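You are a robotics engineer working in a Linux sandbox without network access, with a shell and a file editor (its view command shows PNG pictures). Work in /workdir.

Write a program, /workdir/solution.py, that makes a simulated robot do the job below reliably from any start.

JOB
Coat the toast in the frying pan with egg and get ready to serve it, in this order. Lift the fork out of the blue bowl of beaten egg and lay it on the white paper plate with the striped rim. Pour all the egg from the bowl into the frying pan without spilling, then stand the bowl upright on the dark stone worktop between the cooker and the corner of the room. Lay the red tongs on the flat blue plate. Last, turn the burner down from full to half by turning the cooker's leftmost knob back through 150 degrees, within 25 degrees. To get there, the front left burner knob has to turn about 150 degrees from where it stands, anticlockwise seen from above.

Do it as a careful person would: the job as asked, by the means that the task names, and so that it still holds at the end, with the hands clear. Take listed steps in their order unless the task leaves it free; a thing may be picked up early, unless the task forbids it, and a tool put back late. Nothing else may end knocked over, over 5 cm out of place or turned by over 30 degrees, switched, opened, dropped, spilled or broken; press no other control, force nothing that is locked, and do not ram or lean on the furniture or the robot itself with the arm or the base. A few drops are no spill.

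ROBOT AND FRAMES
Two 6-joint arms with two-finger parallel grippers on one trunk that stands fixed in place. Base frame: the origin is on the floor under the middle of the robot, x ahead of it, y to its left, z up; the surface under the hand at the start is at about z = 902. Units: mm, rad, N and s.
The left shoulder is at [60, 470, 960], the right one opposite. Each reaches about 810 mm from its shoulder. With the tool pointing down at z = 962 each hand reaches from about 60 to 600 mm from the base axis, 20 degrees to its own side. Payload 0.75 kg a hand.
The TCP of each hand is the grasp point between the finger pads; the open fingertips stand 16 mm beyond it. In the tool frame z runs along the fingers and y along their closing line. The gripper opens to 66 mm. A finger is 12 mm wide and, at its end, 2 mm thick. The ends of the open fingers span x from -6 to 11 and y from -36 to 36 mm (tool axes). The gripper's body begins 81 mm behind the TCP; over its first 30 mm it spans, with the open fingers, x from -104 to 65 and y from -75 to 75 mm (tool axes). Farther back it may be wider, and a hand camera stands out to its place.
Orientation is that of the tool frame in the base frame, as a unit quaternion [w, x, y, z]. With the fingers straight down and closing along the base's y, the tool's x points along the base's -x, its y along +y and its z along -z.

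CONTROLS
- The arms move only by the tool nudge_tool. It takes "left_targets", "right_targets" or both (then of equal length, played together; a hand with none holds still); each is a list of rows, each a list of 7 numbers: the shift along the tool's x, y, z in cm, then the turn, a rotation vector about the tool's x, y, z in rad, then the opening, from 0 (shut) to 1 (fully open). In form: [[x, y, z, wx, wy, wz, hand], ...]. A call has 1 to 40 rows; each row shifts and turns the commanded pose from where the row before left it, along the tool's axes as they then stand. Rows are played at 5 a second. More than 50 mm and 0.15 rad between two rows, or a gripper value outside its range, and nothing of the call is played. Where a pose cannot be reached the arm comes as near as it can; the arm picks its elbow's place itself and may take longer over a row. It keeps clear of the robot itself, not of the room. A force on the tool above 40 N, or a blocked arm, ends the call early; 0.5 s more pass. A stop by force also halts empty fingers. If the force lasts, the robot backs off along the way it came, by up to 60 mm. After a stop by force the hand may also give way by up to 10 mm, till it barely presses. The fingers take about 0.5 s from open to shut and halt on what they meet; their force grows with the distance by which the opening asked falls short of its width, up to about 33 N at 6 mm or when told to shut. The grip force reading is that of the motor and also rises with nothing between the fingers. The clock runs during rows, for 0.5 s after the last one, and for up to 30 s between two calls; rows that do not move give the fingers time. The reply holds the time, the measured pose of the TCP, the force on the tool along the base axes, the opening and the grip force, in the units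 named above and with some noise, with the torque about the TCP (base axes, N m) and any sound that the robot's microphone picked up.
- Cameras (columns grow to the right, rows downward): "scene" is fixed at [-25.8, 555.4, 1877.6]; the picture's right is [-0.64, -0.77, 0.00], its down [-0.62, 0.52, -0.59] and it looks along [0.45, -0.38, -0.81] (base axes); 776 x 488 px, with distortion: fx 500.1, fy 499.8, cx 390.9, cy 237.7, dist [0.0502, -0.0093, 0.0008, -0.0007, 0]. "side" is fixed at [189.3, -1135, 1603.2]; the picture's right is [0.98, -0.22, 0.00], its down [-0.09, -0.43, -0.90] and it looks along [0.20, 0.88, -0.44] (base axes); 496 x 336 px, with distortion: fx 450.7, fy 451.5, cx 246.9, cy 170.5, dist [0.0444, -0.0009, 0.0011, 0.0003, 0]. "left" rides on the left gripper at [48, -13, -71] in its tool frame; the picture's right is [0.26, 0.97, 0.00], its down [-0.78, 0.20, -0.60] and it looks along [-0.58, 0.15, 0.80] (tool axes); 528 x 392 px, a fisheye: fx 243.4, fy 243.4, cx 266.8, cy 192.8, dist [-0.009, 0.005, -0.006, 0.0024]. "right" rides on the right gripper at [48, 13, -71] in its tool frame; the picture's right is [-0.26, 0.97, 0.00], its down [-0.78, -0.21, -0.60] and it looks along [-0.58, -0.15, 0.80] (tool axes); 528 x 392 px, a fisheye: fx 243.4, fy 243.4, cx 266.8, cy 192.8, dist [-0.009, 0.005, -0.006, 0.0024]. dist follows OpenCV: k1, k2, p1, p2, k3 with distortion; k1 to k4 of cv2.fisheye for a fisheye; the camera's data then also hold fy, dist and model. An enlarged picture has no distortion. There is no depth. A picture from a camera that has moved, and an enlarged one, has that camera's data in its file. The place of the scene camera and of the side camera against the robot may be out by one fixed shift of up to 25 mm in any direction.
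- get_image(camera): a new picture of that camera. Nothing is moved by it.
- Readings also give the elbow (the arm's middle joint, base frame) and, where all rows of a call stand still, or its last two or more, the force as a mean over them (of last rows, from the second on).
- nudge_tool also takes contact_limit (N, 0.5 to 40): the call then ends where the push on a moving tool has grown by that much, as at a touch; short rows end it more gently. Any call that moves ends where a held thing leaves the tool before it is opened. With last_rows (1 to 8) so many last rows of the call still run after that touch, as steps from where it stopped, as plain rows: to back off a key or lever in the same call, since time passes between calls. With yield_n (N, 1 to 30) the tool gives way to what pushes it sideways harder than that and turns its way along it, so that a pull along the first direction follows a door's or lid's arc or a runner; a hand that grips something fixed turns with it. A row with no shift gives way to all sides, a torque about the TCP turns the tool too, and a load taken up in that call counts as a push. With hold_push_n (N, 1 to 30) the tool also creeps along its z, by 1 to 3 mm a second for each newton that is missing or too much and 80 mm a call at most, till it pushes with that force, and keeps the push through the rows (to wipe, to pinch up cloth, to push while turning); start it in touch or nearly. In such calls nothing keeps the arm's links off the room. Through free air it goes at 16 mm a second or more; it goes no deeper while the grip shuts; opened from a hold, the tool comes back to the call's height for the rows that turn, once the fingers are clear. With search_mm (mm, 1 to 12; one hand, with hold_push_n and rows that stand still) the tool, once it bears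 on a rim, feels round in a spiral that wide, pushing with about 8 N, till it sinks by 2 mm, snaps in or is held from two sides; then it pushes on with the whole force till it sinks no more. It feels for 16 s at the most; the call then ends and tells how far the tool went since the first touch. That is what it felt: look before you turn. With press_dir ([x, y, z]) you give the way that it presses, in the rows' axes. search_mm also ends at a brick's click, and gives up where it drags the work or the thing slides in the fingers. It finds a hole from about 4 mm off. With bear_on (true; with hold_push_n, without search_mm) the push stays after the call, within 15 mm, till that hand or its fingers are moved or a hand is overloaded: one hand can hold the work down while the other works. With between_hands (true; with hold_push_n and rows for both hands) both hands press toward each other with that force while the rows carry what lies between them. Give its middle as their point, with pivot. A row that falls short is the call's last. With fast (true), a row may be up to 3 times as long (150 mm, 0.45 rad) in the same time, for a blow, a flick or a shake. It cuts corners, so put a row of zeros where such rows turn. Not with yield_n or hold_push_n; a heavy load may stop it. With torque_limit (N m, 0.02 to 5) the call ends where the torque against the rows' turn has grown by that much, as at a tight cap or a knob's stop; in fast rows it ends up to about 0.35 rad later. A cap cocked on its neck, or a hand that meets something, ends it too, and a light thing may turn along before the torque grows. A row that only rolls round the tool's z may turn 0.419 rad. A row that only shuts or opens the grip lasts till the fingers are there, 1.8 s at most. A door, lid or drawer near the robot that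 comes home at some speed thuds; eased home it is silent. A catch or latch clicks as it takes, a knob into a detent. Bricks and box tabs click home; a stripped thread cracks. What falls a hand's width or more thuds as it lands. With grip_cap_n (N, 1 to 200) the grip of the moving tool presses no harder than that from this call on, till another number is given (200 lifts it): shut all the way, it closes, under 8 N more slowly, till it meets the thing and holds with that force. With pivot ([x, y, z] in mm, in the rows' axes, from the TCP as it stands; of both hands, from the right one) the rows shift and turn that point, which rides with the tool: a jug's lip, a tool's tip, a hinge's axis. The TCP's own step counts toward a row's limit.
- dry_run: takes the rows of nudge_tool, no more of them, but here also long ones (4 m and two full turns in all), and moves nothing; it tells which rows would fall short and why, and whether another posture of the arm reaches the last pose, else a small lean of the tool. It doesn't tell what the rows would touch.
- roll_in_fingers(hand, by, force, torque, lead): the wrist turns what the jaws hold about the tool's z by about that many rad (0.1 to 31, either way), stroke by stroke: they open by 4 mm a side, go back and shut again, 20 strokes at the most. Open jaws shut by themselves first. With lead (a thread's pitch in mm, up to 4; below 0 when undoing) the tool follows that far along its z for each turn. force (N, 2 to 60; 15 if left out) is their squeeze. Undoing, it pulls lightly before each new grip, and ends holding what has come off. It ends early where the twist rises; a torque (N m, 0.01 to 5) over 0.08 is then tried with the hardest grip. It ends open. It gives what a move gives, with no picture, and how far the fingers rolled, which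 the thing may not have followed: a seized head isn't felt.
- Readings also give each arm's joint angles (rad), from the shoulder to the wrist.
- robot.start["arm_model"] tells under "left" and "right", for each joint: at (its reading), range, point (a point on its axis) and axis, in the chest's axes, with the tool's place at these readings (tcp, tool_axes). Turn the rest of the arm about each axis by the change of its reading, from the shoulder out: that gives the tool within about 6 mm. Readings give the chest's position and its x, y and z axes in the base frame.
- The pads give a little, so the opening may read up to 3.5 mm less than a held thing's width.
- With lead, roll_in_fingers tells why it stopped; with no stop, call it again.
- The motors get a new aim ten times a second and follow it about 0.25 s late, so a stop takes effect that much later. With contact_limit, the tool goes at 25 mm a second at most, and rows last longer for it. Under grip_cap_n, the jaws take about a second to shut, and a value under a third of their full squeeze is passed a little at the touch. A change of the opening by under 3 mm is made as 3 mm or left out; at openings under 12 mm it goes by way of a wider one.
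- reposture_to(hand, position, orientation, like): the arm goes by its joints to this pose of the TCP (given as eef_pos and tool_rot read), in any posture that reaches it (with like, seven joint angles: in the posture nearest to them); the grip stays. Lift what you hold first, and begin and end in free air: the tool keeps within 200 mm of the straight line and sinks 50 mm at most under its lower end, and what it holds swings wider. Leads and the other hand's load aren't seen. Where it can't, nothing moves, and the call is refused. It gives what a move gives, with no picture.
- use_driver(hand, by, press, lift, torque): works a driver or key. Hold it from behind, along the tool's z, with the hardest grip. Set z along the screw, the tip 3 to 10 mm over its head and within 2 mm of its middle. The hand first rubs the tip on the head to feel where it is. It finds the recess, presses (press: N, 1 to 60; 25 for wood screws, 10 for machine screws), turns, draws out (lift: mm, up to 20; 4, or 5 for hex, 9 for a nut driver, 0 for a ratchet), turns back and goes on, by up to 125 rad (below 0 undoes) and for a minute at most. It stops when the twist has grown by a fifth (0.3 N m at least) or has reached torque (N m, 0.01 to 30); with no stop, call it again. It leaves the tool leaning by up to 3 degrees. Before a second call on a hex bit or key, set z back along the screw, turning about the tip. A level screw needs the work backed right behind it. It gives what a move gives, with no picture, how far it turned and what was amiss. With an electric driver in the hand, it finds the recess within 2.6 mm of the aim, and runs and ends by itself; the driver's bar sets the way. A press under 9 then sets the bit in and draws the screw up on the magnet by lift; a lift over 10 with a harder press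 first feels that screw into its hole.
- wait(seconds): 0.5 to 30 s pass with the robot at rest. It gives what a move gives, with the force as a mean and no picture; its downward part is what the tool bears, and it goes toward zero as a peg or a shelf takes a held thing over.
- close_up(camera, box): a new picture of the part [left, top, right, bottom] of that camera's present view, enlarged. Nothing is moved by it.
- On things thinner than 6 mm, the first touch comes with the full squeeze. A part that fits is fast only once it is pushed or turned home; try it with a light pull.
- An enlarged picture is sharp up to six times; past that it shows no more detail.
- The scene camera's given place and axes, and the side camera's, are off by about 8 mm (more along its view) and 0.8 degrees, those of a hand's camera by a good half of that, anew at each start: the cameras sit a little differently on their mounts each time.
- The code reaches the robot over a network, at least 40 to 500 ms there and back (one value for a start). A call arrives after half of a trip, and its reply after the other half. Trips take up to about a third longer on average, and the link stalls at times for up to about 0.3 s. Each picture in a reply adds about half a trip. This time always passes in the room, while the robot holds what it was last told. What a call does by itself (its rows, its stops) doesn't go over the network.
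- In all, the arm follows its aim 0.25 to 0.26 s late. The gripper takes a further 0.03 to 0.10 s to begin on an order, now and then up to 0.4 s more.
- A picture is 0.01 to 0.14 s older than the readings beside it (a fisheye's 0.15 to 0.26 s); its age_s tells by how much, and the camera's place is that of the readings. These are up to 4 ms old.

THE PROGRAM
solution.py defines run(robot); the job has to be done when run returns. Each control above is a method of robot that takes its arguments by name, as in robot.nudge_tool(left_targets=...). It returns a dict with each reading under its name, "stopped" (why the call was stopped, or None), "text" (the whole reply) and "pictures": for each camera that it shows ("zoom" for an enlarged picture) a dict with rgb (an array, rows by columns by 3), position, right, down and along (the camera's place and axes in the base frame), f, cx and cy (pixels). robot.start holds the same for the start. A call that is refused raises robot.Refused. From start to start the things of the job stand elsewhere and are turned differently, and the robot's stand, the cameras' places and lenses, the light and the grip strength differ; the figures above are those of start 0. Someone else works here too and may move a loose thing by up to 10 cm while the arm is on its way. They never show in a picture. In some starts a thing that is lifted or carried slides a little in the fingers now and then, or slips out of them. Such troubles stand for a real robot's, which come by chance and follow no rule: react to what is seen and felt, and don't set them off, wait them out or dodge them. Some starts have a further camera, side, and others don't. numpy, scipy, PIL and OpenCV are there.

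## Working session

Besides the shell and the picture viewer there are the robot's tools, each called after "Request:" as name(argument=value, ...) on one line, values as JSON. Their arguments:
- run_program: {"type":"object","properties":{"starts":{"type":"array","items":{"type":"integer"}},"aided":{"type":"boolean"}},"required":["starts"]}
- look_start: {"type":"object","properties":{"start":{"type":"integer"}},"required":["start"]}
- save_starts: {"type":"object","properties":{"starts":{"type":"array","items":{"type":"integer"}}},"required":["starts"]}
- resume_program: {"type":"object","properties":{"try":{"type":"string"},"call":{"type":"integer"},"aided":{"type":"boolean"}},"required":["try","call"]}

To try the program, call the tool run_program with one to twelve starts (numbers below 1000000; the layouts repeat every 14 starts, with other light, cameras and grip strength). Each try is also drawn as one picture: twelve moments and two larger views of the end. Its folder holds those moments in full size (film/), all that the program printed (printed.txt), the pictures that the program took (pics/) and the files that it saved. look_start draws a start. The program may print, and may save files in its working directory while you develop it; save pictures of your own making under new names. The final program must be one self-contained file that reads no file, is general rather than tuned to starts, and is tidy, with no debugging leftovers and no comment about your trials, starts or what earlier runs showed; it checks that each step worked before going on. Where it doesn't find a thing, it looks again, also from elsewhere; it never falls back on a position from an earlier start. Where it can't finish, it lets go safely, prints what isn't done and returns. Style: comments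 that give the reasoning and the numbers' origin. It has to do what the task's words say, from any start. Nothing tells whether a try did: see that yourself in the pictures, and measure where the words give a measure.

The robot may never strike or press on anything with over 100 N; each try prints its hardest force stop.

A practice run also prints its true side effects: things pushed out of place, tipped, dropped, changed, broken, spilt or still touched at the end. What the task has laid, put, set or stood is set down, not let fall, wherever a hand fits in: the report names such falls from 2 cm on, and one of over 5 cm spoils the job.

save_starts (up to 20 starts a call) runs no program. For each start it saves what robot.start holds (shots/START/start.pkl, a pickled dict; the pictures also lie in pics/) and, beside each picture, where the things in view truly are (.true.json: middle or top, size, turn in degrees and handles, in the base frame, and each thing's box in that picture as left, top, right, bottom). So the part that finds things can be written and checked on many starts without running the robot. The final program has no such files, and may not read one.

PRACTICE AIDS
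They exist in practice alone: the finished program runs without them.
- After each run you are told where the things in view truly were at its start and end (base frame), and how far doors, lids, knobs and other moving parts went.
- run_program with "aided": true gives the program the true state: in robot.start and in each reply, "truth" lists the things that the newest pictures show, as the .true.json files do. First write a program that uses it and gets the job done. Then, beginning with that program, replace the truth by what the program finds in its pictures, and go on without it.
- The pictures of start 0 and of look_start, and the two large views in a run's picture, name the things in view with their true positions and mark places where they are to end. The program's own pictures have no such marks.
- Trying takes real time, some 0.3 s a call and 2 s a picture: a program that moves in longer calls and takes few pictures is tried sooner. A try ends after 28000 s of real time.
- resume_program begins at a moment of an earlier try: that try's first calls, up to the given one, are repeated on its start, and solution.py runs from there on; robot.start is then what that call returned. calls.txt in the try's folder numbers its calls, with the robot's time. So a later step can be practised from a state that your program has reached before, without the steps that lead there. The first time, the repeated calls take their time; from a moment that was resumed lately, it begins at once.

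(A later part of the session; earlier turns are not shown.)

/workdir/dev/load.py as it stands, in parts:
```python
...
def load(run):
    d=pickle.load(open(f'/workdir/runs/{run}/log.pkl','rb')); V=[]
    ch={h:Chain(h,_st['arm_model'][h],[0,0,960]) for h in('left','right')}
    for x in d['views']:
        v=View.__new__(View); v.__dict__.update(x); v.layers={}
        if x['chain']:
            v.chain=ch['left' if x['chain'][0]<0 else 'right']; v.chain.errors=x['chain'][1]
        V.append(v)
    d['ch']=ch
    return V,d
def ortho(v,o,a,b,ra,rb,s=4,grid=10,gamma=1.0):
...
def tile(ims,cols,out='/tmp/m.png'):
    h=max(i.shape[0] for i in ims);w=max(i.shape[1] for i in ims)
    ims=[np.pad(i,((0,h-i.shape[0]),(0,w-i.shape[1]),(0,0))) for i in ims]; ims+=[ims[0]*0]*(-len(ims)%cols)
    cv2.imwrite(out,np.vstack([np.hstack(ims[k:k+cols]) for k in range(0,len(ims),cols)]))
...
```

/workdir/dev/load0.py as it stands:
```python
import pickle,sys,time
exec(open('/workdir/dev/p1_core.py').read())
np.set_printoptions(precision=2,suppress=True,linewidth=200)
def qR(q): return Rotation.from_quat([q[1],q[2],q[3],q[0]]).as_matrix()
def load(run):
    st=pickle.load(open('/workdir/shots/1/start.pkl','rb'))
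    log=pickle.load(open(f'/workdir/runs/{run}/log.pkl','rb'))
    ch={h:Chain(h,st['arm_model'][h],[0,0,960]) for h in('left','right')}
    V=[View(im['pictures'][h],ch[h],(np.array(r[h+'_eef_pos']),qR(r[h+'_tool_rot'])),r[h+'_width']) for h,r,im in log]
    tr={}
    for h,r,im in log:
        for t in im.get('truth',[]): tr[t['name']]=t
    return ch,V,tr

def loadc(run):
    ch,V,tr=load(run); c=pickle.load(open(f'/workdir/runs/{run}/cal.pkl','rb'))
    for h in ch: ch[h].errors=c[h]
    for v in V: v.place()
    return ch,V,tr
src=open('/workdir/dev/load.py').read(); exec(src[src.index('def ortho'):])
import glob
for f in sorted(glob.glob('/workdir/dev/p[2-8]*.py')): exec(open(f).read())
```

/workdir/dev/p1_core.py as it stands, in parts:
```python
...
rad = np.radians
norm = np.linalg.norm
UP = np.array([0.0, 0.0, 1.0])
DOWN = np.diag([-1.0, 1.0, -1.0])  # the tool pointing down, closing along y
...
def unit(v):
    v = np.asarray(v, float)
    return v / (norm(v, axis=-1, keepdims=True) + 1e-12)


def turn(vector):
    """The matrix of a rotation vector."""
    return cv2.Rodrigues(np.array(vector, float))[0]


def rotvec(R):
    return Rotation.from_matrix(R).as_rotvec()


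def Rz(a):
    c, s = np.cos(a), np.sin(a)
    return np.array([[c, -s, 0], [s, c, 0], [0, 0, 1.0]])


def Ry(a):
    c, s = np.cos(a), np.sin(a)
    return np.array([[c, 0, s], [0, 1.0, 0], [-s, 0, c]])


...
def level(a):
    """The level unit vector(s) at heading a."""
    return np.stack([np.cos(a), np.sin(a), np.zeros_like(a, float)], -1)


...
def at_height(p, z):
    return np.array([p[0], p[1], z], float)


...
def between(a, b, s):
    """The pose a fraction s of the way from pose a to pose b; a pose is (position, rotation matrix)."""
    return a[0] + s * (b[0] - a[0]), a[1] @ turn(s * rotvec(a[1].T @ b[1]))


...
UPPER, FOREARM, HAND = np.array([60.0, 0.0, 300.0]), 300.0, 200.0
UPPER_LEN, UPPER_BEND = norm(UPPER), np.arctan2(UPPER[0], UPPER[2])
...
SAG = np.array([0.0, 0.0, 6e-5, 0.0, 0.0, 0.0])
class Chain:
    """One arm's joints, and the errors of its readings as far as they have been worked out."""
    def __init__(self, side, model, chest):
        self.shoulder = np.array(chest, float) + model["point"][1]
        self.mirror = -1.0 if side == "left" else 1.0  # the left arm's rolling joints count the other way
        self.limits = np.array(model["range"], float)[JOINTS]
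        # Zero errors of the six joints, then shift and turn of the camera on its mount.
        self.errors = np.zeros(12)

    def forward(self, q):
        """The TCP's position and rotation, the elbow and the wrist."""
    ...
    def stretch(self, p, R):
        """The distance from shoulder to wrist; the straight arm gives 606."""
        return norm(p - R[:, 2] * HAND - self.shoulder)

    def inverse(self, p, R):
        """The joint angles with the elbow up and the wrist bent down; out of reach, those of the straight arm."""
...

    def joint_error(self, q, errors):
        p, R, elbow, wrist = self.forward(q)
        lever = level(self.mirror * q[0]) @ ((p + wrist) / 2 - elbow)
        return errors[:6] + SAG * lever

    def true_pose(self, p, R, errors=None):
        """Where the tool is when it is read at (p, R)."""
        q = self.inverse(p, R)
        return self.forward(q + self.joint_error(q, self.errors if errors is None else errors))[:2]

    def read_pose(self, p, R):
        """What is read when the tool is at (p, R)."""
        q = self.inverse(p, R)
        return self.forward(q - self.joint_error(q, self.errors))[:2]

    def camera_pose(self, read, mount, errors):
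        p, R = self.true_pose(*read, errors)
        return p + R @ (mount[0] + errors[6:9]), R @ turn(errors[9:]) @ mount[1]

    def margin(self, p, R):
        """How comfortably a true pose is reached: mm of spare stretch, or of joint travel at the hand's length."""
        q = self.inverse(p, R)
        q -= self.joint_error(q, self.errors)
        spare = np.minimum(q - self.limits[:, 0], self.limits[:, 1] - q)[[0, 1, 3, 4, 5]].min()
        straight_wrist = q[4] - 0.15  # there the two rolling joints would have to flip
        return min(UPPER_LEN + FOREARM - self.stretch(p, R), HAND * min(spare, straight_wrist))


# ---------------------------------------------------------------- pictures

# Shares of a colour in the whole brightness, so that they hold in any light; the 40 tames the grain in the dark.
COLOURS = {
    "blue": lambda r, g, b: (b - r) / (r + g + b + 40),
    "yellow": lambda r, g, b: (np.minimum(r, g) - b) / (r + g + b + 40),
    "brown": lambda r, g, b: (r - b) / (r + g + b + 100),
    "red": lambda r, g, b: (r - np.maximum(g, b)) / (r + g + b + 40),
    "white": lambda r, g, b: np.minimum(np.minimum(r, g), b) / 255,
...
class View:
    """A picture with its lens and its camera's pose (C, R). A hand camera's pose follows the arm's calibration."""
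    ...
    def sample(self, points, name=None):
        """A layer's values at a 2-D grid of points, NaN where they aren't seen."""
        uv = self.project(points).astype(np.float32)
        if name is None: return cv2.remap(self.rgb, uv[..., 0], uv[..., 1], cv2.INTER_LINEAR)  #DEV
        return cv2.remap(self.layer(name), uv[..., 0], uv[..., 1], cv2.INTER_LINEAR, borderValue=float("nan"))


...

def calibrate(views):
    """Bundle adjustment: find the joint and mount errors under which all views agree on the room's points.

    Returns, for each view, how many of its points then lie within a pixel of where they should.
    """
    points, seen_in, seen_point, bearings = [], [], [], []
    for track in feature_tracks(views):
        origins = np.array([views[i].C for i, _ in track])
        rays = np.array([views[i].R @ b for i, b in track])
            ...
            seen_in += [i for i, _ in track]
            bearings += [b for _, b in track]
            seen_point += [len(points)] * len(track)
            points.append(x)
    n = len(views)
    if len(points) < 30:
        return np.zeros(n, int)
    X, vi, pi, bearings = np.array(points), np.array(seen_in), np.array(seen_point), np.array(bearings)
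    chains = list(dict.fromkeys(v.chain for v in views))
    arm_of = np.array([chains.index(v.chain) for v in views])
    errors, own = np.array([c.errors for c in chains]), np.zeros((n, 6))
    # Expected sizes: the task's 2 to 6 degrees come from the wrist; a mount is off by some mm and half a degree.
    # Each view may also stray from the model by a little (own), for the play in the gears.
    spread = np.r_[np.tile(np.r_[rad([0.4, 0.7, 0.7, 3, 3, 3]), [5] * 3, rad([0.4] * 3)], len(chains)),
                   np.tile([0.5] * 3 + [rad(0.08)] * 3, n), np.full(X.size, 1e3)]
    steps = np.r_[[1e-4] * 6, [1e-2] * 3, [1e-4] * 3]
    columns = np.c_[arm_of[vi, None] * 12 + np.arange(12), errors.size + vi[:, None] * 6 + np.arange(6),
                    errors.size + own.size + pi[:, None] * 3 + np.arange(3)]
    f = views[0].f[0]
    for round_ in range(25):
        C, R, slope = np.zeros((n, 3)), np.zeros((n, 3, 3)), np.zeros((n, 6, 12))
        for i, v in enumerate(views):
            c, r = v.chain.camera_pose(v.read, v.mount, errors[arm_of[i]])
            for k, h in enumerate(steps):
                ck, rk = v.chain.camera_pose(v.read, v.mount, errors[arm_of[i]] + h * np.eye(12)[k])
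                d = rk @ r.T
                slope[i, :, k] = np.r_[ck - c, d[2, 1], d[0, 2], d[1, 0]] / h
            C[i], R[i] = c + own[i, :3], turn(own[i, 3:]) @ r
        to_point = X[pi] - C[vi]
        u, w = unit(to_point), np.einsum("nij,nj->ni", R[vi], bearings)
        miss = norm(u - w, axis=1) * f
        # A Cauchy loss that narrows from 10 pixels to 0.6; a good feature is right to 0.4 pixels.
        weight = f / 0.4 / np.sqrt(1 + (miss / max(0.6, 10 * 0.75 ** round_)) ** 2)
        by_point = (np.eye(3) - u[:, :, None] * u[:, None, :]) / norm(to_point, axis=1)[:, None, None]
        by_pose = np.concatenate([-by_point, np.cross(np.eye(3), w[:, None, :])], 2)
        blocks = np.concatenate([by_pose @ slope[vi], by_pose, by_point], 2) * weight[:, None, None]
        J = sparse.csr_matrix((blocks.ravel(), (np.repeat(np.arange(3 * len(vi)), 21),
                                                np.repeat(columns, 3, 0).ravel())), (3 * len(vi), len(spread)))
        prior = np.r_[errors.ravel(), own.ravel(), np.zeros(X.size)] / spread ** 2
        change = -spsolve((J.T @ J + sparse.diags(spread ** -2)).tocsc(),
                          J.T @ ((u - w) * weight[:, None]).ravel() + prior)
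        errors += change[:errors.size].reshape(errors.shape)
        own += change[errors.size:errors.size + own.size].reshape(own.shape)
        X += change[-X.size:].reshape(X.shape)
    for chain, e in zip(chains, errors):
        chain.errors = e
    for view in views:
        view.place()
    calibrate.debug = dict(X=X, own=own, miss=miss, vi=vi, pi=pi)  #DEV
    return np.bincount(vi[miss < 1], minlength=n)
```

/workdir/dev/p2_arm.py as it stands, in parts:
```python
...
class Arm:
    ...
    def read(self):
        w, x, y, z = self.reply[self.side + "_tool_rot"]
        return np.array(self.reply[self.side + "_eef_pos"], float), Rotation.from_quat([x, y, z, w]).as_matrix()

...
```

View /tmp/m.png

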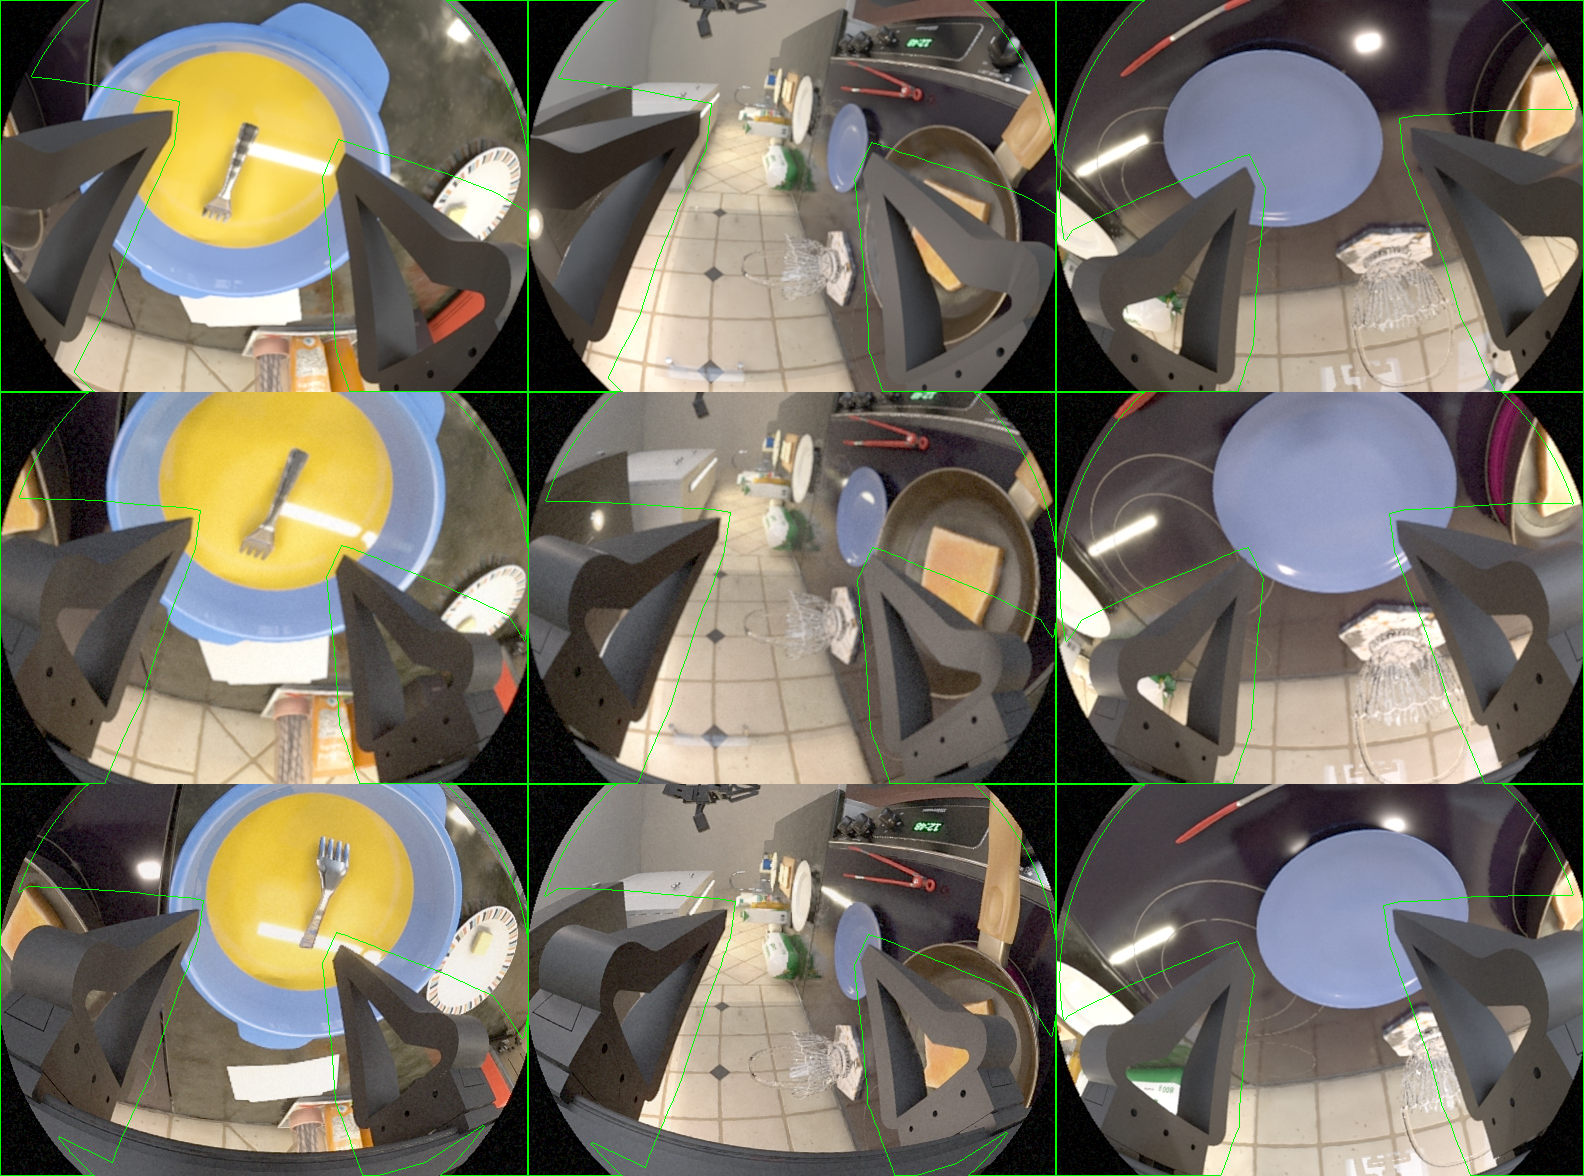

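```bash
cd /workdir; cat > dev/p3_see.py <<'E'


# ---------------------------------------------------------------- finding things

def plane_grid(centre, half, step, axes=np.eye(3)):
    """A square grid of points round centre in the plane of the first two axes; rows go along the first."""
    s = np.arange(-half, half + step / 2, step)
    return centre + s[:, None, None] * axes[:, 0] + s[None, :, None] * axes[:, 1]


def mean_under(image, kernel, least=0.5):
    """At each cell, the mean of the seen cells under the kernel; NaN where less than a share of them is seen."""
    kernel = (kernel / kernel.sum()).astype(np.float32)
    seen = cv2.filter2D(np.isfinite(image).astype(np.float32), -1, kernel, borderType=cv2.BORDER_CONSTANT)
    total = cv2.filter2D(np.nan_to_num(image).astype(np.float32), -1, kernel, borderType=cv2.BORDER_CONSTANT)
    return np.where(seen > least, total / np.maximum(seen, 1e-3), np.nan)


def ring_kernel(inner, outer, step):
    r = norm(plane_grid(np.zeros(3), step * np.ceil(outer / step), step), axis=2)
    return (r >= inner) & (r <= outer)


def best_cell(score, grid):
    score = np.nan_to_num(score, nan=-9)
    cell = np.unravel_index(score.argmax(), score.shape)
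    return score[cell], grid[cell]


def across(axis):
    """A frame whose z is the given axis, turned as little as may be from the base frame."""
    side = np.cross(UP, axis)
    return turn(unit(side) * np.arctan2(norm(side), axis[2]))


def edge_rays(view, layer, points, outward, reach, least):
    """For each point, the ray to where the layer falls most steeply within reach along outward; NaN if nowhere."""
    offsets = np.linspace(-reach - 2, reach + 2, int(4 * reach) + 9)  # half-millimetre steps
    profile = view.sample(points[:, None] + offsets[:, None] * outward[:, None], layer)
    fall = ndimage.gaussian_filter1d(np.nan_to_num(profile[:, :-4] - profile[:, 4:]), 1.0, axis=1)
    k = np.clip(fall.argmax(1), 1, fall.shape[1] - 2)
    before, peak, after = (fall[np.arange(len(k)), k + d] for d in (-1, 0, 1))
    shift = offsets[k + 2] + 0.25 * np.clip((before - after) / np.minimum(before - 2 * peak + after, -1e-9), -1, 1)
    seen = np.isfinite(profile).all(1)
    rays = unit(points + shift[:, None] * outward - view.C)
    return np.where((seen & (peak > least))[:, None], rays, np.nan), seen


def fit_ring(views, layer, centre, radius, axis=UP, least=0.03, give=(15, 0.0, 0.0), far_side=False):
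    """Fit a round rim to the edges in the pictures. give: how far its height, tilt and radius may stray.

    Returns centre, axis, radius, and the shares of the rim that were in sight and that lie on an edge.
    """
    angles = np.arange(0, 2 * np.pi, rad(2))
    x, start = np.r_[centre, 0, 0, radius], across(axis)
    spread = np.maximum(np.r_[100, 100, give[0], give[1], give[1], give[2]], 1e-4)
    first = x.copy()

    def frame(x):
        return start @ turn([x[3], x[4], 0])

    def miss(x):
        n = frame(x)[:, 2]
        hits = origins + rays * (((x[:3] - origins) @ n) / (rays @ n))[:, None]
        return norm(hits - x[:3], axis=1) - x[5]

    for reach in (14, 8, 4, 3):
        outward = level(angles) @ frame(x).T
        points = x[:3] + x[5] * outward
        origins, rays, in_sight = [], [], 0
        for view in views:
            found, seen = edge_rays(view, layer, points, outward, reach, least)
            if far_side:  # on the near side the wall shows below the rim and makes the outline
                seen &= (unit(view.C - points) * outward).sum(1) < 0.1
            good = seen & np.isfinite(found[:, 0])
            origins += [view.C] * good.sum()
            rays += list(found[good])
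            in_sight += seen.sum()
        if len(rays) < 20:
            return x[:3], axis, x[5], in_sight / len(angles) / len(views), 0.0
        origins, rays = np.array(origins), np.array(rays)
        x = least_squares(lambda x: np.r_[np.arcsinh(miss(x) / (reach / 6)), (x - first) / spread], x,
                          x_scale=spread.clip(0, 1), loss="cauchy").x
    fit_ring.debug=(origins,rays,miss(x))  #DEV
    return x[:3], frame(x)[:, 2], x[5], in_sight / len(angles) / len(views), (abs(miss(x)) < 1.5).sum() / in_sight
E
cat > /tmp/a.py <<'E'
exec(open('/workdir/dev/load0.py').read())
for run in ['004_start3','004_start1','004_start14']:
    ch,V,tr=loadc(run); print(run)
    L=V[:28];Rr=V[28:]
    c=at_height(tr['plastic bowl']['centre'],970)
    for lay in ('blue','b-r'):
        print('bowl',lay,c,fit_ring([V[i] for i in (0,1,2,3,4,6,7,8,9,17,22)],lay,c,88,give=(15,0,10),far_side=True))
    print('egg',fit_ring([V[i] for i in (0,1,2,3,4,6,7,8,9,17,22)],'yellow',at_height(c,930),68,give=(15,0,10),far_side=True))
    c=at_height(tr['paper plate']['centre'],930)
    print('paper',c,fit_ring([V[i] for i in (3,4,13,14,15,16,0)],'light',c,82,give=(15,0,10)))
    c=at_height(tr['side plate']['centre'],933)
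    print('blue',c,fit_ring(Rr,'b-r',c,99,give=(15,0,10)))
    t=tr['frying pan']; c=at_height(t['centre'],965)-87*level(rad(t['yaw']))
    print('pan',c,fit_ring([V[i] for i in (18,19,21,22,17,2)],'light',c,121,least=0.01,give=(15,0,10),far_side=True))
    print('pan',c,fit_ring([V[i] for i in (18,19,21,22,17,2)],'brown',c,121,least=0.01,give=(15,0,10),far_side=True))
    print(tr['buttered toast'],tr['crystal basket'],tr['coffee maker'])
E
python3 /tmp/a.py
```

```text
004_start3
bowl blue [565. 266. 970.] (array([563.21, 274.96, 977.69]), array([-0.,  0.,  1.]), np.float64(95.76360790568367), np.float64(0.5126262626262627), np.float64(0.7054187192118226))
bowl b-r [565. 266. 970.] (array([563.21, 275.12, 976.81]), array([-0.,  0.,  1.]), np.float64(94.97509659549206), np.float64(0.5161616161616162), np.float64(0.7964774951076321))
egg (array([562.98, 275.09, 934.59]), array([-0.,  0.,  1.]), np.float64(80.23117459713234), np.float64(0.5964646464646465), np.float64(0.9356477561388654))
paper [536. 539. 930.] (array([529.75, 548.07, 930.24]), array([-0., -0.,  1.]), np.float64(83.52797700849301), np.float64(0.5007936507936508), np.float64(0.8858954041204438))
blue [ 608. -330.  933.] (array([ 617.51, -321.56,  939.18]), array([-0.02,  0.  ,  1.  ]), np.float64(100.28735994893981), np.float64(0.63), np.float64(0.9638447971781305))
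pan [594.85 -11.77 965.  ] (array([595.57,  -0.77, 971.27]), array([-0.,  0.,  1.]), np.float64(124.53670982955143), np.float64(0.36759259259259264), np.float64(0.8387909319899244))
pan [594.85 -11.77 965.  ] (array([586.46,   7.02, 982.23]), array([-0.,  0.,  1.]), np.float64(117.00703891830997), np.float64(0.36759259259259264), np.float64(0.37279596977329976))
{'name': 'buttered toast', 'centre': [589.0, -8.0, 926.0], 'corners': [[652.0, -45.0, 923.0], [629.0, 49.0, 926.0], [527.0, 28.0, 923.0], [555.0, -72.0, 923.0]], 'top_z': 934.0} {'name': 'crystal basket', 'centre': [861.0, -217.0, 1037.0], 'size': [160.0, 149.0, 221.0], 'yaw': -71.0, 'tilt': 0, 'foot_top_z': [926.0, 1147.0], 'handles': [[861.0, -217.0, 1141.0]]} {'name': 'coffee maker', 'centre': [356.0, 785.0, 1026.0], 'size': [112.0, 190.0, 222.0], 'yaw': 10.0, 'tilt': 0, 'foot_top_z': [915.0, 1137.0]}
004_start1
bowl blue [515. 266. 970.] (array([534.67, 264.74, 972.92]), array([-0.,  0.,  1.]), np.float64(96.1056884391344), np.float64(0.5641414141414142), np.float64(0.6768128916741272))
bowl b-r [515. 266. 970.] (array([534.64, 265.18, 971.69]), array([-0.,  0.,  1.]), np.float64(95.40579875375215), np.float64(0.5661616161616162), np.float64(0.7270294380017841))
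egg (array([534.15, 264.77, 929.56]), array([-0.,  0.,  1.]), np.float64(80.50711906504667), np.float64(0.6853535353535354), np.float64(0.8938835666912307))
paper [555. 573. 930.] (array([574.76, 573.8 , 925.15]), array([-0.,  0.,  1.]), np.float64(84.47650557320964), np.float64(0.5666666666666667), np.float64(0.9411764705882353))
blue [ 570. -270.  933.] (array([ 567.63, -269.29,  931.03]), array([-0.01, -0.  ,  1.  ]), np.float64(100.01140108321466), np.float64(0.5549999999999999), np.float64(0.970970970970971))
pan [544.85 -11.77 965.  ] (array([560.32, -10.29, 969.32]), array([-0.,  0.,  1.]), np.float64(123.12744099704553), np.float64(0.3768518518518518), np.float64(0.7886977886977887))
pan [544.85 -11.77 965.  ] (array([562.38, -11.39, 968.32]), array([-0., -0.,  1.]), np.float64(125.70509350299173), np.float64(0.375), np.float64(0.42962962962962964))
{'name': 'buttered toast', 'centre': [539.0, -8.0, 926.0], 'corners': [[602.0, -45.0, 923.0], [579.0, 49.0, 926.0], [477.0, 28.0, 923.0], [505.0, -72.0, 923.0]], 'top_z': 934.0} {'name': 'crystal basket', 'centre': [811.0, -217.0, 1037.0], 'size': [160.0, 149.0, 221.0], 'yaw': -71.0, 'tilt': 0, 'foot_top_z': [926.0, 1147.0], 'handles': [[811.0, -217.0, 1141.0]]} {'name': 'coffee maker', 'centre': [306.0, 785.0, 1026.0], 'size': [112.0, 190.0, 222.0], 'yaw': 10.0, 'tilt': 0, 'foot_top_z': [915.0, 1137.0]}
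004_start14
bowl blue [513. 308. 970.] (array([513.35, 316.83, 972.69]), array([-0., -0.,  1.]), np.float64(95.35465382440988), np.float64(0.5787878787878787), np.float64(0.756544502617801))
bowl b-r [513. 308. 970.] (array([513.53, 316.93, 971.67]), array([-0.,  0.,  1.]), np.float64(94.76186112196228), np.float64(0.5833333333333334), np.float64(0.7264069264069264))
egg (array([513.24, 316.6 , 929.28]), array([0., 0., 1.]), np.float64(80.49217638066713), np.float64(0.6984848484848485), np.float64(0.9725234996384671))
paper [516. 536. 930.] (array([513.22, 545.32, 925.9 ]), array([-0., -0.,  1.]), np.float64(83.58706347428712), np.float64(0.5984126984126984), np.float64(0.9575596816976127))
blue [ 622. -250.  933.] (array([ 621.36, -248.82,  924.67]), array([-0.,  0.,  1.]), np.float64(100.11874328663707), np.float64(0.5094444444444444), np.float64(0.9465648854961832))
pan [611.99  46.52 965.  ] (array([614.36,  56.04, 964.51]), array([0., 0., 1.]), np.float64(124.94895255001937), np.float64(0.3703703703703704), np.float64(0.8825))
pan [611.99  46.52 965.  ] (array([614.92,  56.19, 966.02]), array([-0.,  0.,  1.]), np.float64(126.26173100111706), np.float64(0.3685185185185185), np.float64(0.5050251256281407))
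{'name': 'buttered toast', 'centre': [605.0, 47.0, 926.0], 'corners': [[678.0, 41.0, 923.0], [617.0, 116.0, 926.0], [534.0, 53.0, 923.0], [603.0, -25.0, 923.0]], 'top_z': 934.0} {'name': 'crystal basket', 'centre': [861.0, -167.0, 1037.0], 'size': [160.0, 149.0, 221.0], 'yaw': -71.0, 'tilt': 0, 'foot_top_z': [926.0, 1147.0], 'handles': [[861.0, -167.0, 1141.0]]} {'name': 'coffee maker', 'centre': [356.0, 835.0, 1026.0], 'size': [112.0, 190.0, 222.0], 'yaw': 10.0, 'tilt': 0, 'foot_top_z': [915.0, 1137.0]}
```

```bash
cd /workdir; cat > /tmp/a.py <<'E'
exec(open('/workdir/dev/load0.py').read())
np.set_printoptions(precision=1,suppress=True)
for run in ['004_start1','004_start3','004_start14']:
    ch,V,tr=load(run); print(run)
    log=pickle.load(open(f'/workdir/runs/{run}/log.pkl','rb'))
    print({tuple(t['centre']) for h,r,im in log for t in im.get('truth',[]) if t['name']=='plastic bowl'}, log[0][1]['chest position'])
    L=V[:28];Rr=V[28:]
    print(calibrate(L)); print(calibrate(Rr))
    for h in ch: print(h,np.degrees(ch[h].errors[:6]).round(2).tolist(),ch[h].errors[6:9],np.degrees(ch[h].errors[9:]).round(2).tolist())
    c=at_height(tr['plastic bowl']['centre'],972)
    print('bowl',fit_ring([V[i] for i in (0,1,2,3,4,6,7,8,9,17,22)],'b-r',c,95,give=(15,0,0),far_side=True)[0]-c)
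    c=at_height(tr['paper plate']['centre'],927)
    print('paper',fit_ring([V[i] for i in (3,4,13,14,15,16,0)],'light',c,84,give=(15,0,0))[0]-c)
    c=at_height(tr['side plate']['centre'],933)
    print('blue',fit_ring(Rr,'b-r',c,100,give=(15,0,0))[0]-c)
    t=tr['frying pan']; c=at_height(t['centre'],965)-87*level(rad(t['yaw']))
    print('pan',fit_ring([V[i] for i in (18,19,21,22,17,2)],'light',c,124,least=0.01,give=(15,0,0),far_side=True)[0]-c)
E
python3 /tmp/a.py; python3 -c "
import pickle
for s in (1,3,14):
    d=pickle.load(open(f'/workdir/shots/{s}/start.pkl','rb')); print(d['arm_model']['left']['point'],d['chest position'],d['chest axes'])"
```

```text
004_start1
{(515.0, 266.0, 943.0)} [0.0, 0.1, 959.8]
[159 169  98 166 110 112 124  57  33  24 141  68  53  98  13   4  60 127  66  61  41  61  74  61  47  35  98 147]
[46 49 20 13  7 34  8 15 22 47]
left [0.0, 0.34, -1.41, -2.73, -4.72, 2.3] [-0.   0.4 -2.7] [0.07, -0.0, -0.04]
right [0.0, -0.2, -0.43, -0.61, -0.47, -2.68] [ 1.6  0.4 -1.3] [-0.42, -0.01, -0.05]
bowl [23.   7.1  0.6]
paper [17.5  9.  -0.7]
blue [-0.5 -3.7 -2.5]
pan [ 0.9 11.4  9.4]
004_start3
{(565.0, 266.0, 943.0)} [-0.2, -0.1, 959.9]
[204 241 176 245 169  99 185 110 124  25 204 105  68 163  54   6  50 185  89  99  81  93 124  96  90  57 138 216]
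[74 79 40 45 36 36 15 31 30 74]
left [0.0, -0.21, -1.18, -1.33, 1.96, 2.43] [-8.1  6.7  6.2] [0.1, 0.0, -0.06]
right [0.0, -0.09, -0.75, 1.06, -3.68, -4.1] [-1.1 -3.2  0.6] [-0.11, 0.05, -0.06]
bowl [-3.7  4.6  4.9]
paper [-5.2  5.1  2.8]
blue [10.3  2.9  3.6]
pan [-4.3  6.8  7. ]
004_start14
{(513.0, 308.0, 943.0)} [0.1, 0.0, 960.1]
[118 127  69  96  69  39  84  51  28   0  93  44  19  64  19   0  18  86  13  18  15  15  33  25  26   4  89 144]
[72 78 35 40 20 26  0  6 18 67]
left [-0.0, 0.21, -1.24, -2.62, 1.21, 0.79] [ 2.7 -1.4 -9. ] [-0.35, -0.21, -0.01]
right [0.0, 0.08, -0.45, 0.35, -0.5, 0.37] [-0.8  2.9  1.3] [0.04, -0.1, -0.01]
bowl [ 0.7  9.  -0.7]
paper [-2.4  9.7 -1.7]
blue [-0.8  1.2 -8.3]
pan [ 1.2 10.2  0.8]
[[60.0, 470.0, -48.0], [60.0, 470.0, 0.0], [60.0, 470.0, 0.0], [101.7, 422.4, 299.2], [215.2, 292.7, 400.7], [272.0, 227.9, 451.4], [271.3, 228.7, 346.7]] [0.0, 0.1, 959.8] [[1.0, 0.0, 0.0], [0.0, 1.0, 0.0], [0.0, 0.0, 1.0]]
[[60.0, 470.0, -48.1], [60.0, 470.0, 0.0], [60.0, 470.0, 0.0], [125.6, 358.7, 277.2], [208.8, 217.7, 392.1], [250.4, 147.2, 449.5], [250.0, 147.9, 344.8]] [-0.2, -0.1, 959.9] [[1.0, 0.0, 0.0], [0.0, 1.0, 0.0], [0.0, 0.0, 1.0]]
[[60.0, 470.0, -48.0], [60.0, 470.0, 0.0], [60.0, 470.0, 0.0], [102.9, 420.9, 298.8], [215.8, 291.7, 401.6], [272.3, 227.1, 452.9], [271.7, 227.7, 348.2]] [0.1, 0.0, 960.1] [[1.0, 0.0, 0.0], [0.0, 1.0, 0.0], [0.0, 0.0, 1.0]]
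```

```bash
cd /workdir; cat > /tmp/a.py <<'E'
exec(open('/workdir/dev/load0.py').read())
np.set_printoptions(precision=1,suppress=True)
for run in ['004_start1','004_start3','004_start14']:
    ch,V,tr=loadc(run); print(run)
    for h,idx in (('left',range(28)),('right',range(28,38))):
        c=ch[h]; s=1 if h=='left' else -1
        for p in ([300,470*s,1158],[400,470*s,1000],[270,230*s,1212]):
            p=np.array(p,float); print('  ',h,p,c.true_pose(p,DOWN)[0]-p,end='')
        print()
    c=at_height(tr['plastic bowl']['centre'],972)
    print('bowl',fit_ring([V[i] for i in (0,1,2,3,4,6,7,8,9,17,22)],'b-r',c,95,give=(15,0,0),far_side=True)[0]-c, 'tcp err there',ch['left'].true_pose(c,DOWN)[0]-c)
    c=at_height(tr['paper plate']['centre'],927)
    print('paper',fit_ring([V[i] for i in (3,4,13,14,15,16,0)],'light',c,84,give=(15,0,0))[0]-c, ch['left'].true_pose(c,DOWN)[0]-c)
    c=at_height(tr['side plate']['centre'],933)
    print('blue',fit_ring(V[28:],'b-r',c,100,give=(15,0,0))[0]-c,ch['right'].true_pose(c-[50,0,0],DOWN)[0]-c+[50,0,0])
E
python3 /tmp/a.py
```

```text
004_start1
   left [ 300.  470. 1158.] [18.5  4.9  1.5]   left [ 400.  470. 1000.] [18.7  3.1  0.8]   left [ 270.  230. 1212.] [ 14.3 -12.    1.2]
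   right [ 300. -470. 1158.] [ 0.2 -0.2 -2.6]   right [ 400. -470. 1000.] [-1.4  0.6 -2.6]   right [ 270. -230. 1212.] [-0.   1.  -1.8]
bowl [19.6 -0.9  0.3] tcp err there [16.8 -6.8 -0.2]
paper [19.3  0.4 -0.9] [17.7  4.  -0.2]
blue [-2.4  0.7 -2. ] [-1.8  1.3 -2.4]
004_start3
   left [ 300.  470. 1158.] [-7.1  6.5  2. ]   left [ 400.  470. 1000.] [-6.1  7.6  2.2]   left [ 270.  230. 1212.] [ 0.2 10.1  2.5]
   right [ 300. -470. 1158.] [10.5  6.1  1.2]   right [ 400. -470. 1000.] [11.  7.  2.]   right [ 270. -230. 1212.] [ 1.9 12.1  2.6]
bowl [-1.8  9.1  4.8] tcp err there [-2.4 11.2  2.8]
paper [-5.8  9.4  2.6] [-7.   7.9  2.7]
blue [9.2 8.6 6.4] [ 8.9 11.6  3.6]
004_start14
   left [ 300.  470. 1158.] [-3.1  8.6  0.7]   left [ 400.  470. 1000.] [-3.   9.   0.2]   left [ 270.  230. 1212.] [3.8 7.5 0.6]
   right [ 300. -470. 1158.] [ 1.1  1.2 -2.9]   right [ 400. -470. 1000.] [-0.7  1.2 -3.3]   right [ 270. -230. 1212.] [ 0.3  2.  -2.4]
bowl [ 0.7  9.  -0.7] tcp err there [-0.   9.7 -0.4]
paper [-2.4  9.7 -1.7] [-4.3  8.3 -0.2]
blue [-0.8  1.2 -8.3] [-0.7  1.  -3.8]
```

```bash
cd /workdir; cat > /tmp/a.py <<'E'
exec(open('/workdir/dev/load0.py').read())
st=pickle.load(open('/workdir/shots/1/start.pkl','rb'))
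ch=Chain('left',st['arm_model']['left'],[0,0,960])
print(ch.limits)
top=914
def grip(sig,lam,flip):
    # bowl frame: x to the grip. closing axis radial
    R=Rz(np.pi/2+np.pi*flip)@DOWN
    R=Ry(sig)@turn([lam,0,0])@R
    return np.array([89,0,-8.]),R
def bowl(L,psi,th,al):
    T=turn(th*level(psi+np.pi/2)); return L-T@(92*level(psi)),T@Rz(psi+al)
def ev(pan,off,sig,lam,flip,psi,al,ths):
    g=grip(sig,lam,flip); m=[]
    to=unit(at_height(ch.shoulder-pan,0))
    for th in ths:
        L=at_height(pan+off*to,top+np.interp(th,[0,33,60],[125,90,70]))
        c,R=bowl(L,psi,rad(th),al); m.append(ch.margin(c+R@g[0],R@g[1]))
    return m
for pan in ([595,-12,0],[545,-12,0]):
  pan=np.array(pan,float)
  for off in (20,45):
    for sig in (10,25):
      for lam in (0,20,35,50):
        res=[]
        for s in (1,-1):
          for psi in range(-180,180,15):
            for al in (-150,-120,-90,-70,70,90,120,150,180):
                m=ev(pan,off,rad(sig),s*rad(lam),0,rad(psi),rad(al),[25,45,70,90,110])
                m2=ev(pan,off,rad(sig),s*rad(lam),1,rad(psi),rad(al),[25,45,70,90,110])
                res.append((round(max(min(m),min(m2))),s*lam,psi,al))
        res.sort(reverse=True); print(pan[0],off,sig,lam,res[:5])
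E
python3 /tmp/a.py
```

```text
[[-3.05  3.05]
 [-1.82  1.22]
 [ 0.03  3.11]
 [-3.05  3.05]
 [-1.83  2.2 ]
 [-3.05  3.05]]
595.0 20 10 0 [(-22, 0, -150, -70), (-22, 0, -150, -70), (-23, 0, 60, 70), (-23, 0, 60, 70), (-25, 0, 75, 70)]
595.0 20 10 20 [(-4, 20, 90, 70), (-4, 20, 75, 90), (-4, -20, -150, -90), (-5, -20, -180, -70), (-6, -20, -165, -90)]
595.0 20 10 35 [(25, 35, 60, 120), (25, -35, -135, -120), (23, 35, 45, 120), (22, -35, -150, -120), (22, -35, -165, -90)]
595.0 20 10 50 [(56, 50, 60, 120), (54, 50, 45, 150), (54, -50, -135, -120), (49, 50, 45, 120), (48, -50, -135, -150)]
595.0 20 25 0 [(29, 0, 60, 70), (29, 0, 60, 70), (29, 0, -150, -70), (29, 0, -150, -70), (25, 0, 75, 70)]
595.0 20 25 20 [(40, 20, 60, 90), (40, -20, -150, -90), (39, -20, -165, -70), (38, 20, 90, 70), (37, 20, 75, 70)]
595.0 20 25 35 [(58, 35, 45, 120), (58, -35, -135, -120), (53, -35, -150, -90), (51, 35, 60, 120), (50, 35, 75, 90)]
595.0 20 25 50 [(78, 50, 45, 120), (78, -50, -135, -120), (64, 50, 45, 150), (56, -50, -120, -120), (56, -50, -135, -150)]
595.0 45 10 0 [(1, 0, -150, -70), (1, 0, -150, -70), (0, 0, 60, 70), (0, 0, 60, 70), (-2, 0, 75, 70)]
595.0 45 10 20 [(19, 20, 90, 70), (19, 20, 75, 90), (19, -20, -150, -90), (19, -20, -180, -70), (18, -20, -165, -90)]
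595.0 45 10 35 [(48, 35, 60, 120), (48, -35, -135, -120), (46, 35, 45, 120), (45, 35, 90, 90), (45, -35, -150, -120)]
595.0 45 10 50 [(78, 50, 45, 150), (78, -50, -135, -120), (73, 50, 45, 120), (71, -50, -135, -150), (57, 50, 60, 120)]
595.0 45 25 0 [(52, 0, 60, 70), (52, 0, 60, 70), (52, 0, -150, -70), (52, 0, -150, -70), (48, 0, 75, 70)]
595.0 45 25 20 [(63, 20, 60, 90), (63, -20, -150, -90), (63, -20, -165, -70), (61, 20, 75, 70), (59, 20, 75, 90)]
595.0 45 25 35 [(81, 35, 45, 120), (81, -35, -135, -120), (74, 35, 60, 120), (74, -35, -150, -90), (68, 35, 60, 90)]
595.0 45 25 50 [(95, 50, 45, 120), (79, -50, -120, -120), (79, -50, -135, -120), (65, 50, 45, 150), (60, 50, 30, 120)]
545.0 20 10 0 [(11, 0, 60, 70), (11, 0, 60, 70), (11, 0, -150, -70), (11, 0, -150, -70), (7, 0, 75, 70)]
545.0 20 10 20 [(30, 20, 90, 70), (30, -20, -180, -70), (29, 20, 75, 90), (29, -20, -165, -90), (28, 20, 60, 90)]
545.0 20 10 35 [(58, 35, 45, 120), (58, -35, -135, -120), (57, 35, 60, 120), (57, -35, -150, -120), (56, -35, -165, -90)]
545.0 20 10 50 [(85, 50, 45, 150), (85, 50, 45, 120), (85, -50, -135, -120), (85, -50, -135, -150), (54, -50, -120, -120)]
545.0 20 25 0 [(63, 0, 60, 70), (63, 0, 60, 70), (63, 0, -150, -70), (63, 0, -150, -70), (56, 0, 75, 70)]
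545.0 20 25 20 [(74, 20, 60, 90), (74, -20, -150, -90), (73, 20, 75, 70), (73, -20, -165, -70), (67, 20, 75, 90)]
545.0 20 25 35 [(92, 35, 45, 120), (92, -35, -135, -120), (82, 35, 60, 120), (81, -35, -150, -120), (77, 35, 60, 90)]
545.0 20 25 50 [(88, 50, 45, 120), (87, -50, -135, -120), (80, -50, -120, -120), (79, 50, 30, 120), (63, -50, 45, 70)]
545.0 45 10 0 [(34, 0, 60, 70), (34, 0, 60, 70), (34, 0, -150, -70), (34, 0, -150, -70), (30, 0, 75, 70)]
545.0 45 10 20 [(53, 20, 90, 70), (53, -20, -180, -70), (52, 20, 75, 90), (52, -20, -165, -90), (51, 20, 60, 90)]
545.0 45 10 35 [(81, 35, 45, 120), (81, -35, -135, -120), (80, 35, 60, 120), (80, -35, -150, -120), (66, 35, 75, 120)]
545.0 45 10 50 [(86, 50, 45, 120), (86, -50, -135, -120), (84, 50, 45, 150), (83, -50, -135, -150), (72, -50, -120, -120)]
545.0 45 25 0 [(86, 0, 60, 70), (86, 0, 60, 70), (86, 0, -150, -70), (86, 0, -150, -70), (79, 0, 75, 70)]
545.0 45 25 20 [(97, 20, 60, 90), (97, -20, -150, -90), (89, 20, -135, -70), (89, -20, 45, 70), (83, 20, 75, 90)]
545.0 45 25 35 [(114, 35, 45, 120), (114, -35, -135, -120), (90, -35, 45, 70), (89, 35, -135, -70), (81, 35, 60, 120)]
545.0 45 25 50 [(95, -50, -120, -120), (94, 50, 30, 120), (90, 50, 45, 120), (89, -50, -135, -120), (85, -50, 45, 70)]
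```

```bash
cd /workdir; python3 - <<'E'
s=open('dev/p1_core.py').read()
a=s.index('    def joint_error'); b=s.index('# ---------------------------------------------------------------- pictures')
s=s[:a]+'''    def joint_error(self, q, errors):
        p, R, elbow, wrist = self.forward(q)
        lever = level(self.mirror * q[0]) @ ((p + wrist) / 2 - elbow)
        return errors[:6] + SAG * lever

    def adopt(self, errors):
        """Pictures leave a shift of the whole arm open. It is chosen so that the fingertips are read rightly in a
        plain pose ahead of the shoulder, which brings both arms into one frame within a few mm."""
        self.errors, self.shift = errors, np.zeros(3)
        plain = self.shoulder + [340, 0, 40]
        self.shift = plain - self.true_pose(plain, DOWN)[0]

    def true_pose(self, p, R, errors=None):
        """Where the tool is when it is read at (p, R)."""
        q = self.inverse(p, R)
        p, R = self.forward(q + self.joint_error(q, self.errors if errors is None else errors))[:2]
        return p + self.shift, R

    def readings(self, p, R):
        """The joint angles that are read when the tool is truly at (p, R)."""
        q = self.inverse(p - self.shift, R)
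        return q - self.joint_error(q, self.errors)

    def camera_pose(self, read, mount, errors):
        p, R = self.true_pose(*read, errors)
        return p + R @ (mount[0] + errors[6:9]), R @ turn(errors[9:]) @ mount[1]

    def margin(self, p, R):
        """How comfortably a true pose is reached: mm of spare stretch, or of joint travel at the hand's length."""
        q = self.readings(p, R)
        spare = np.minimum(q - self.limits[:, 0], self.limits[:, 1] - q)[[0, 1, 3, 4, 5]].min()
        straight_wrist = q[4] - 0.15  # there the two rolling joints would have to flip
        return min(UPPER_LEN + FOREARM - self.stretch(p - self.shift, R), HAND * min(spare, straight_wrist))


'''+s[b:]
s=s.replace('''        self.errors = np.zeros(12)
''','''        self.errors, self.shift = np.zeros(12), np.zeros(3)
''')
s=s.replace('def calibrate(views):','def calibrate(chain, views):')
s=s.replace('''    chains = list(dict.fromkeys(v.chain for v in views))
    arm_of = np.array([chains.index(v.chain) for v in views])
    errors, own = np.array([c.errors for c in chains]), np.zeros((n, 6))
''','''    errors, own = chain.errors.copy(), np.zeros((n, 6))
''')
s=s.replace('''    spread = np.r_[np.tile(np.r_[rad([0.4, 0.7, 0.7, 3, 3, 3]), [5] * 3, rad([0.4] * 3)], len(chains)),
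''','''    spread = np.r_[rad([0.1, 0.7, 0.7, 3, 3, 3]), [5] * 3, rad([0.4] * 3),
''')
s=s.replace('''np.c_[arm_of[vi, None] * 12 + np.arange(12), errors.size + vi[:, None] * 6 + np.arange(6),
                    errors.size + own.size + pi''','''np.c_[np.tile(np.arange(12), (len(vi), 1)), 12 + vi[:, None] * 6 + np.arange(6),
                    12 + own.size + pi''')
s=s.replace("v.chain.camera_pose(v.read, v.mount, errors[arm_of[i]])","chain.camera_pose(v.read, v.mount, errors)")
s=s.replace("v.chain.camera_pose(v.read, v.mount, errors[arm_of[i]] + h","chain.camera_pose(v.read, v.mount, errors + h")
s=s.replace("np.r_[errors.ravel(), own","np.r_[errors, own")
s=s.replace('''        errors += change[:errors.size].reshape(errors.shape)
        own += change[errors.size:errors.size + own.size].reshape(own.shape)
''','''        errors += change[:12]
        own += change[12:12 + own.size].reshape(own.shape)
''')
s=s.replace('''    for chain, e in zip(chains, errors):
        chain.errors = e
''','''    chain.adopt(errors)
''')
open('dev/p1_core.py','w').write(s)
s=open('dev/load0.py').read()
s=s.replace("ch[h].errors=c[h]","ch[h].adopt(c[h])")
open('dev/load0.py','w').write(s)
s=open('dev/load.py').read()
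s=s.replace("v.chain.errors=x['chain'][1]","v.chain.adopt(x['chain'][1])")
open('dev/load.py','w').write(s)
E
cat > dev/p2_arm.py <<'E'


# ---------------------------------------------------------------- the arms

FULL_OPEN = 66.0
STILL = [0.0] * 6


class Arm:
    """Moves one hand by true poses and keeps track of the pose that it was last told."""

    def __init__(self, robot, side):
        self.robot, self.side = robot, side
        self.chain = Chain(side, robot.start["arm_model"][side], robot.start["chest position"])
        self.reply = robot.start
        self.told = self.read
        self.goal = self.pose
        self.opening = 1.0
        self.trim = np.zeros(6)  # added to the joints' aim to make up for their softness

    @property
    def read(self):
        w, x, y, z = self.reply[self.side + "_tool_rot"]
        return np.array(self.reply[self.side + "_eef_pos"], float), Rotation.from_quat([x, y, z, w]).as_matrix()

    @property
    def pose(self):
        return self.chain.true_pose(*self.read)

    @property
    def width(self):
        return self.reply[self.side + "_width"]

    @property
    def force(self):
        return np.array(self.reply.get(self.side + "_mean force", self.reply[self.side + "_ft_force"]), float)

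    def play(self, rows, **options):
        self.reply = self.robot.nudge_tool(**{self.side + "_targets": rows}, **options)
        return self.reply["stopped"]

    def follow(self, poses, speed=150.0, spin=0.6, rest=1, **options):
        """Go through true poses in straight lines, at mm/s and rad/s. Returns why it was stopped, or None."""
        rows, told = [], self.told
        for pose in poses:
            start, goal = told, self.chain.forward(self.chain.readings(*pose) + self.trim)[:2]
            seconds = max(norm(goal[0] - told[0]) / speed, norm(rotvec(told[1].T @ goal[1])) / spin, 0.01)
            n = int(np.ceil(5 * seconds))
            for k in range(1, n + 1):
                after = between(start, goal, k / n)
                row = np.r_[told[1].T @ (after[0] - told[0]) / 10, rotvec(told[1].T @ after[1]), self.opening]
                rows.append((row.tolist(), after))
                told = after
        rows += [(STILL + [self.opening], told)] * rest
        self.goal = poses[-1]
        for k in range(0, len(rows), 40):
            stopped = self.play([row for row, _ in rows[k:k + 40]], **options)
            if stopped:
                LOG(self, rows, options)  #DEV
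                self.told, self.goal, self.trim = self.read, self.pose, np.zeros(6)
                return stopped
            self.told = rows[k:k + 40][-1][1]
        LOG(self, rows, options)  #DEV
        return None

    def lag(self):
        """By how much each joint falls short of the goal."""
        return self.chain.readings(*self.goal) - self.chain.inverse(*self.read)

    def settle(self, within=1.5, tries=4):
        """Add the joints' lag to their aim until the TCP is within so many mm of its goal."""
        for _ in range(tries):
            if norm(self.goal[0] - self.pose[0]) < within:
                break
            self.trim = np.clip(self.trim + self.lag(), -0.07, 0.07)
            if self.follow([self.goal], speed=60):
                break

    def grip(self, width, rows=4, **options):
        self.opening = float(np.clip(width / FULL_OPEN, 0, 1))
        self.play([STILL + [self.opening]] * rows, **options)
        LOG(self, [0] * rows, options)  #DEV

    def look(self, box=None):
        """A picture from this hand's camera; with a box, an enlarged part of it."""
        if box is None:
            picture = self.robot.get_image(camera=self.side)["pictures"][self.side]
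        else:
            picture = self.robot.close_up(camera=self.side, box=[int(v) for v in box])["pictures"]["zoom"]
        view = View(picture, self.chain, self.read, self.width)
        KEEP(view, self.side)  #DEV
        return view
E
cat > dev/p0_dev.py <<'E'
import pickle, time, atexit  #DEV
np.set_printoptions(precision=1,suppress=True,linewidth=200)  #DEV
KEPT=[]; MOVES=[]; NOTES={}  #DEV
def KEEP(view,side): KEPT.append(view); print(f'   view {len(KEPT)-1}')  #DEV
def LOG(arm,rows,options):  #DEV
    r=arm.reply; p,R=arm.pose; MOVES.append((arm.side,arm.chain.inverse(*arm.told),arm.chain.inverse(*arm.read),arm.force,r[arm.side+'_wrist_torque'],len(rows)))  #DEV
    print(f"   t={r['t']:.1f} {arm.side[0]} n={len(rows)} {options or ''} p={p.round(1)} off={(p-arm.goal[0]).round(1)} rot={np.degrees(rotvec(R@arm.goal[1].T))} F={arm.force.round(0)} T={r[arm.side+'_wrist_torque']} w={arm.width} g={r[arm.side+'_gripper_force']}", r['stopped'] or '', *[f'{k}={v}' for k,v in r.items() if 'sound' in k or 'hear' in k or 'short' in k])  #DEV
def DUMP(**k): pickle.dump(dict(views=[dict(v.__dict__,layers={},chain=v.chain and (v.chain.mirror,v.chain.errors)) for v in KEPT],moves=MOVES,notes=NOTES,**k),open('log.pkl','wb'))  #DEV
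def TRUTH(robot,name):  #DEV
    for t in robot.get_image(camera='scene').get('truth',[]):  #DEV
        if t['name'] in name: print('   truth',{k:v for k,v in t.items() if k!='box'})  #DEV
E
cat > /tmp/a.py <<'E'
exec(open('/workdir/dev/load0.py').read())
ims=[]
for run in ['004_start3','004_start1','004_start14']:
    ch,V,tr=loadc(run); t=tr['salad fork']; a=level(rad(t['yaw'])); b=np.cross(a,UP)
    c=fit_ring([V[6]],'b-r',at_height(tr['plastic bowl']['centre'],971),95,far_side=True); print(c)
    o=c[0]+at_height(np.array(t['centre'])-tr['plastic bowl']['centre'],-36)
    for i in (5,6,9):
        ims.append(ortho(V[i],o,a,b,(-70,70),(-30,30),4))
tile(ims,3)
E
python3 /tmp/a.py
```

```text
(array([569.36, 267.75, 974.81]), array([-0.,  0.,  1.]), np.float64(94.99999999867126), np.float64(0.6611111111111111), np.float64(0.7394957983193278))
(array([516.62, 262.16, 971.54]), array([-0., -0.,  1.]), np.float64(94.99999999906221), np.float64(0.5777777777777777), np.float64(0.7019230769230769))
(array([516.85, 308.36, 970.9 ]), array([-0., -0.,  1.]), np.float64(94.99999999865904), np.float64(0.6611111111111111), np.float64(0.7478991596638656))
```

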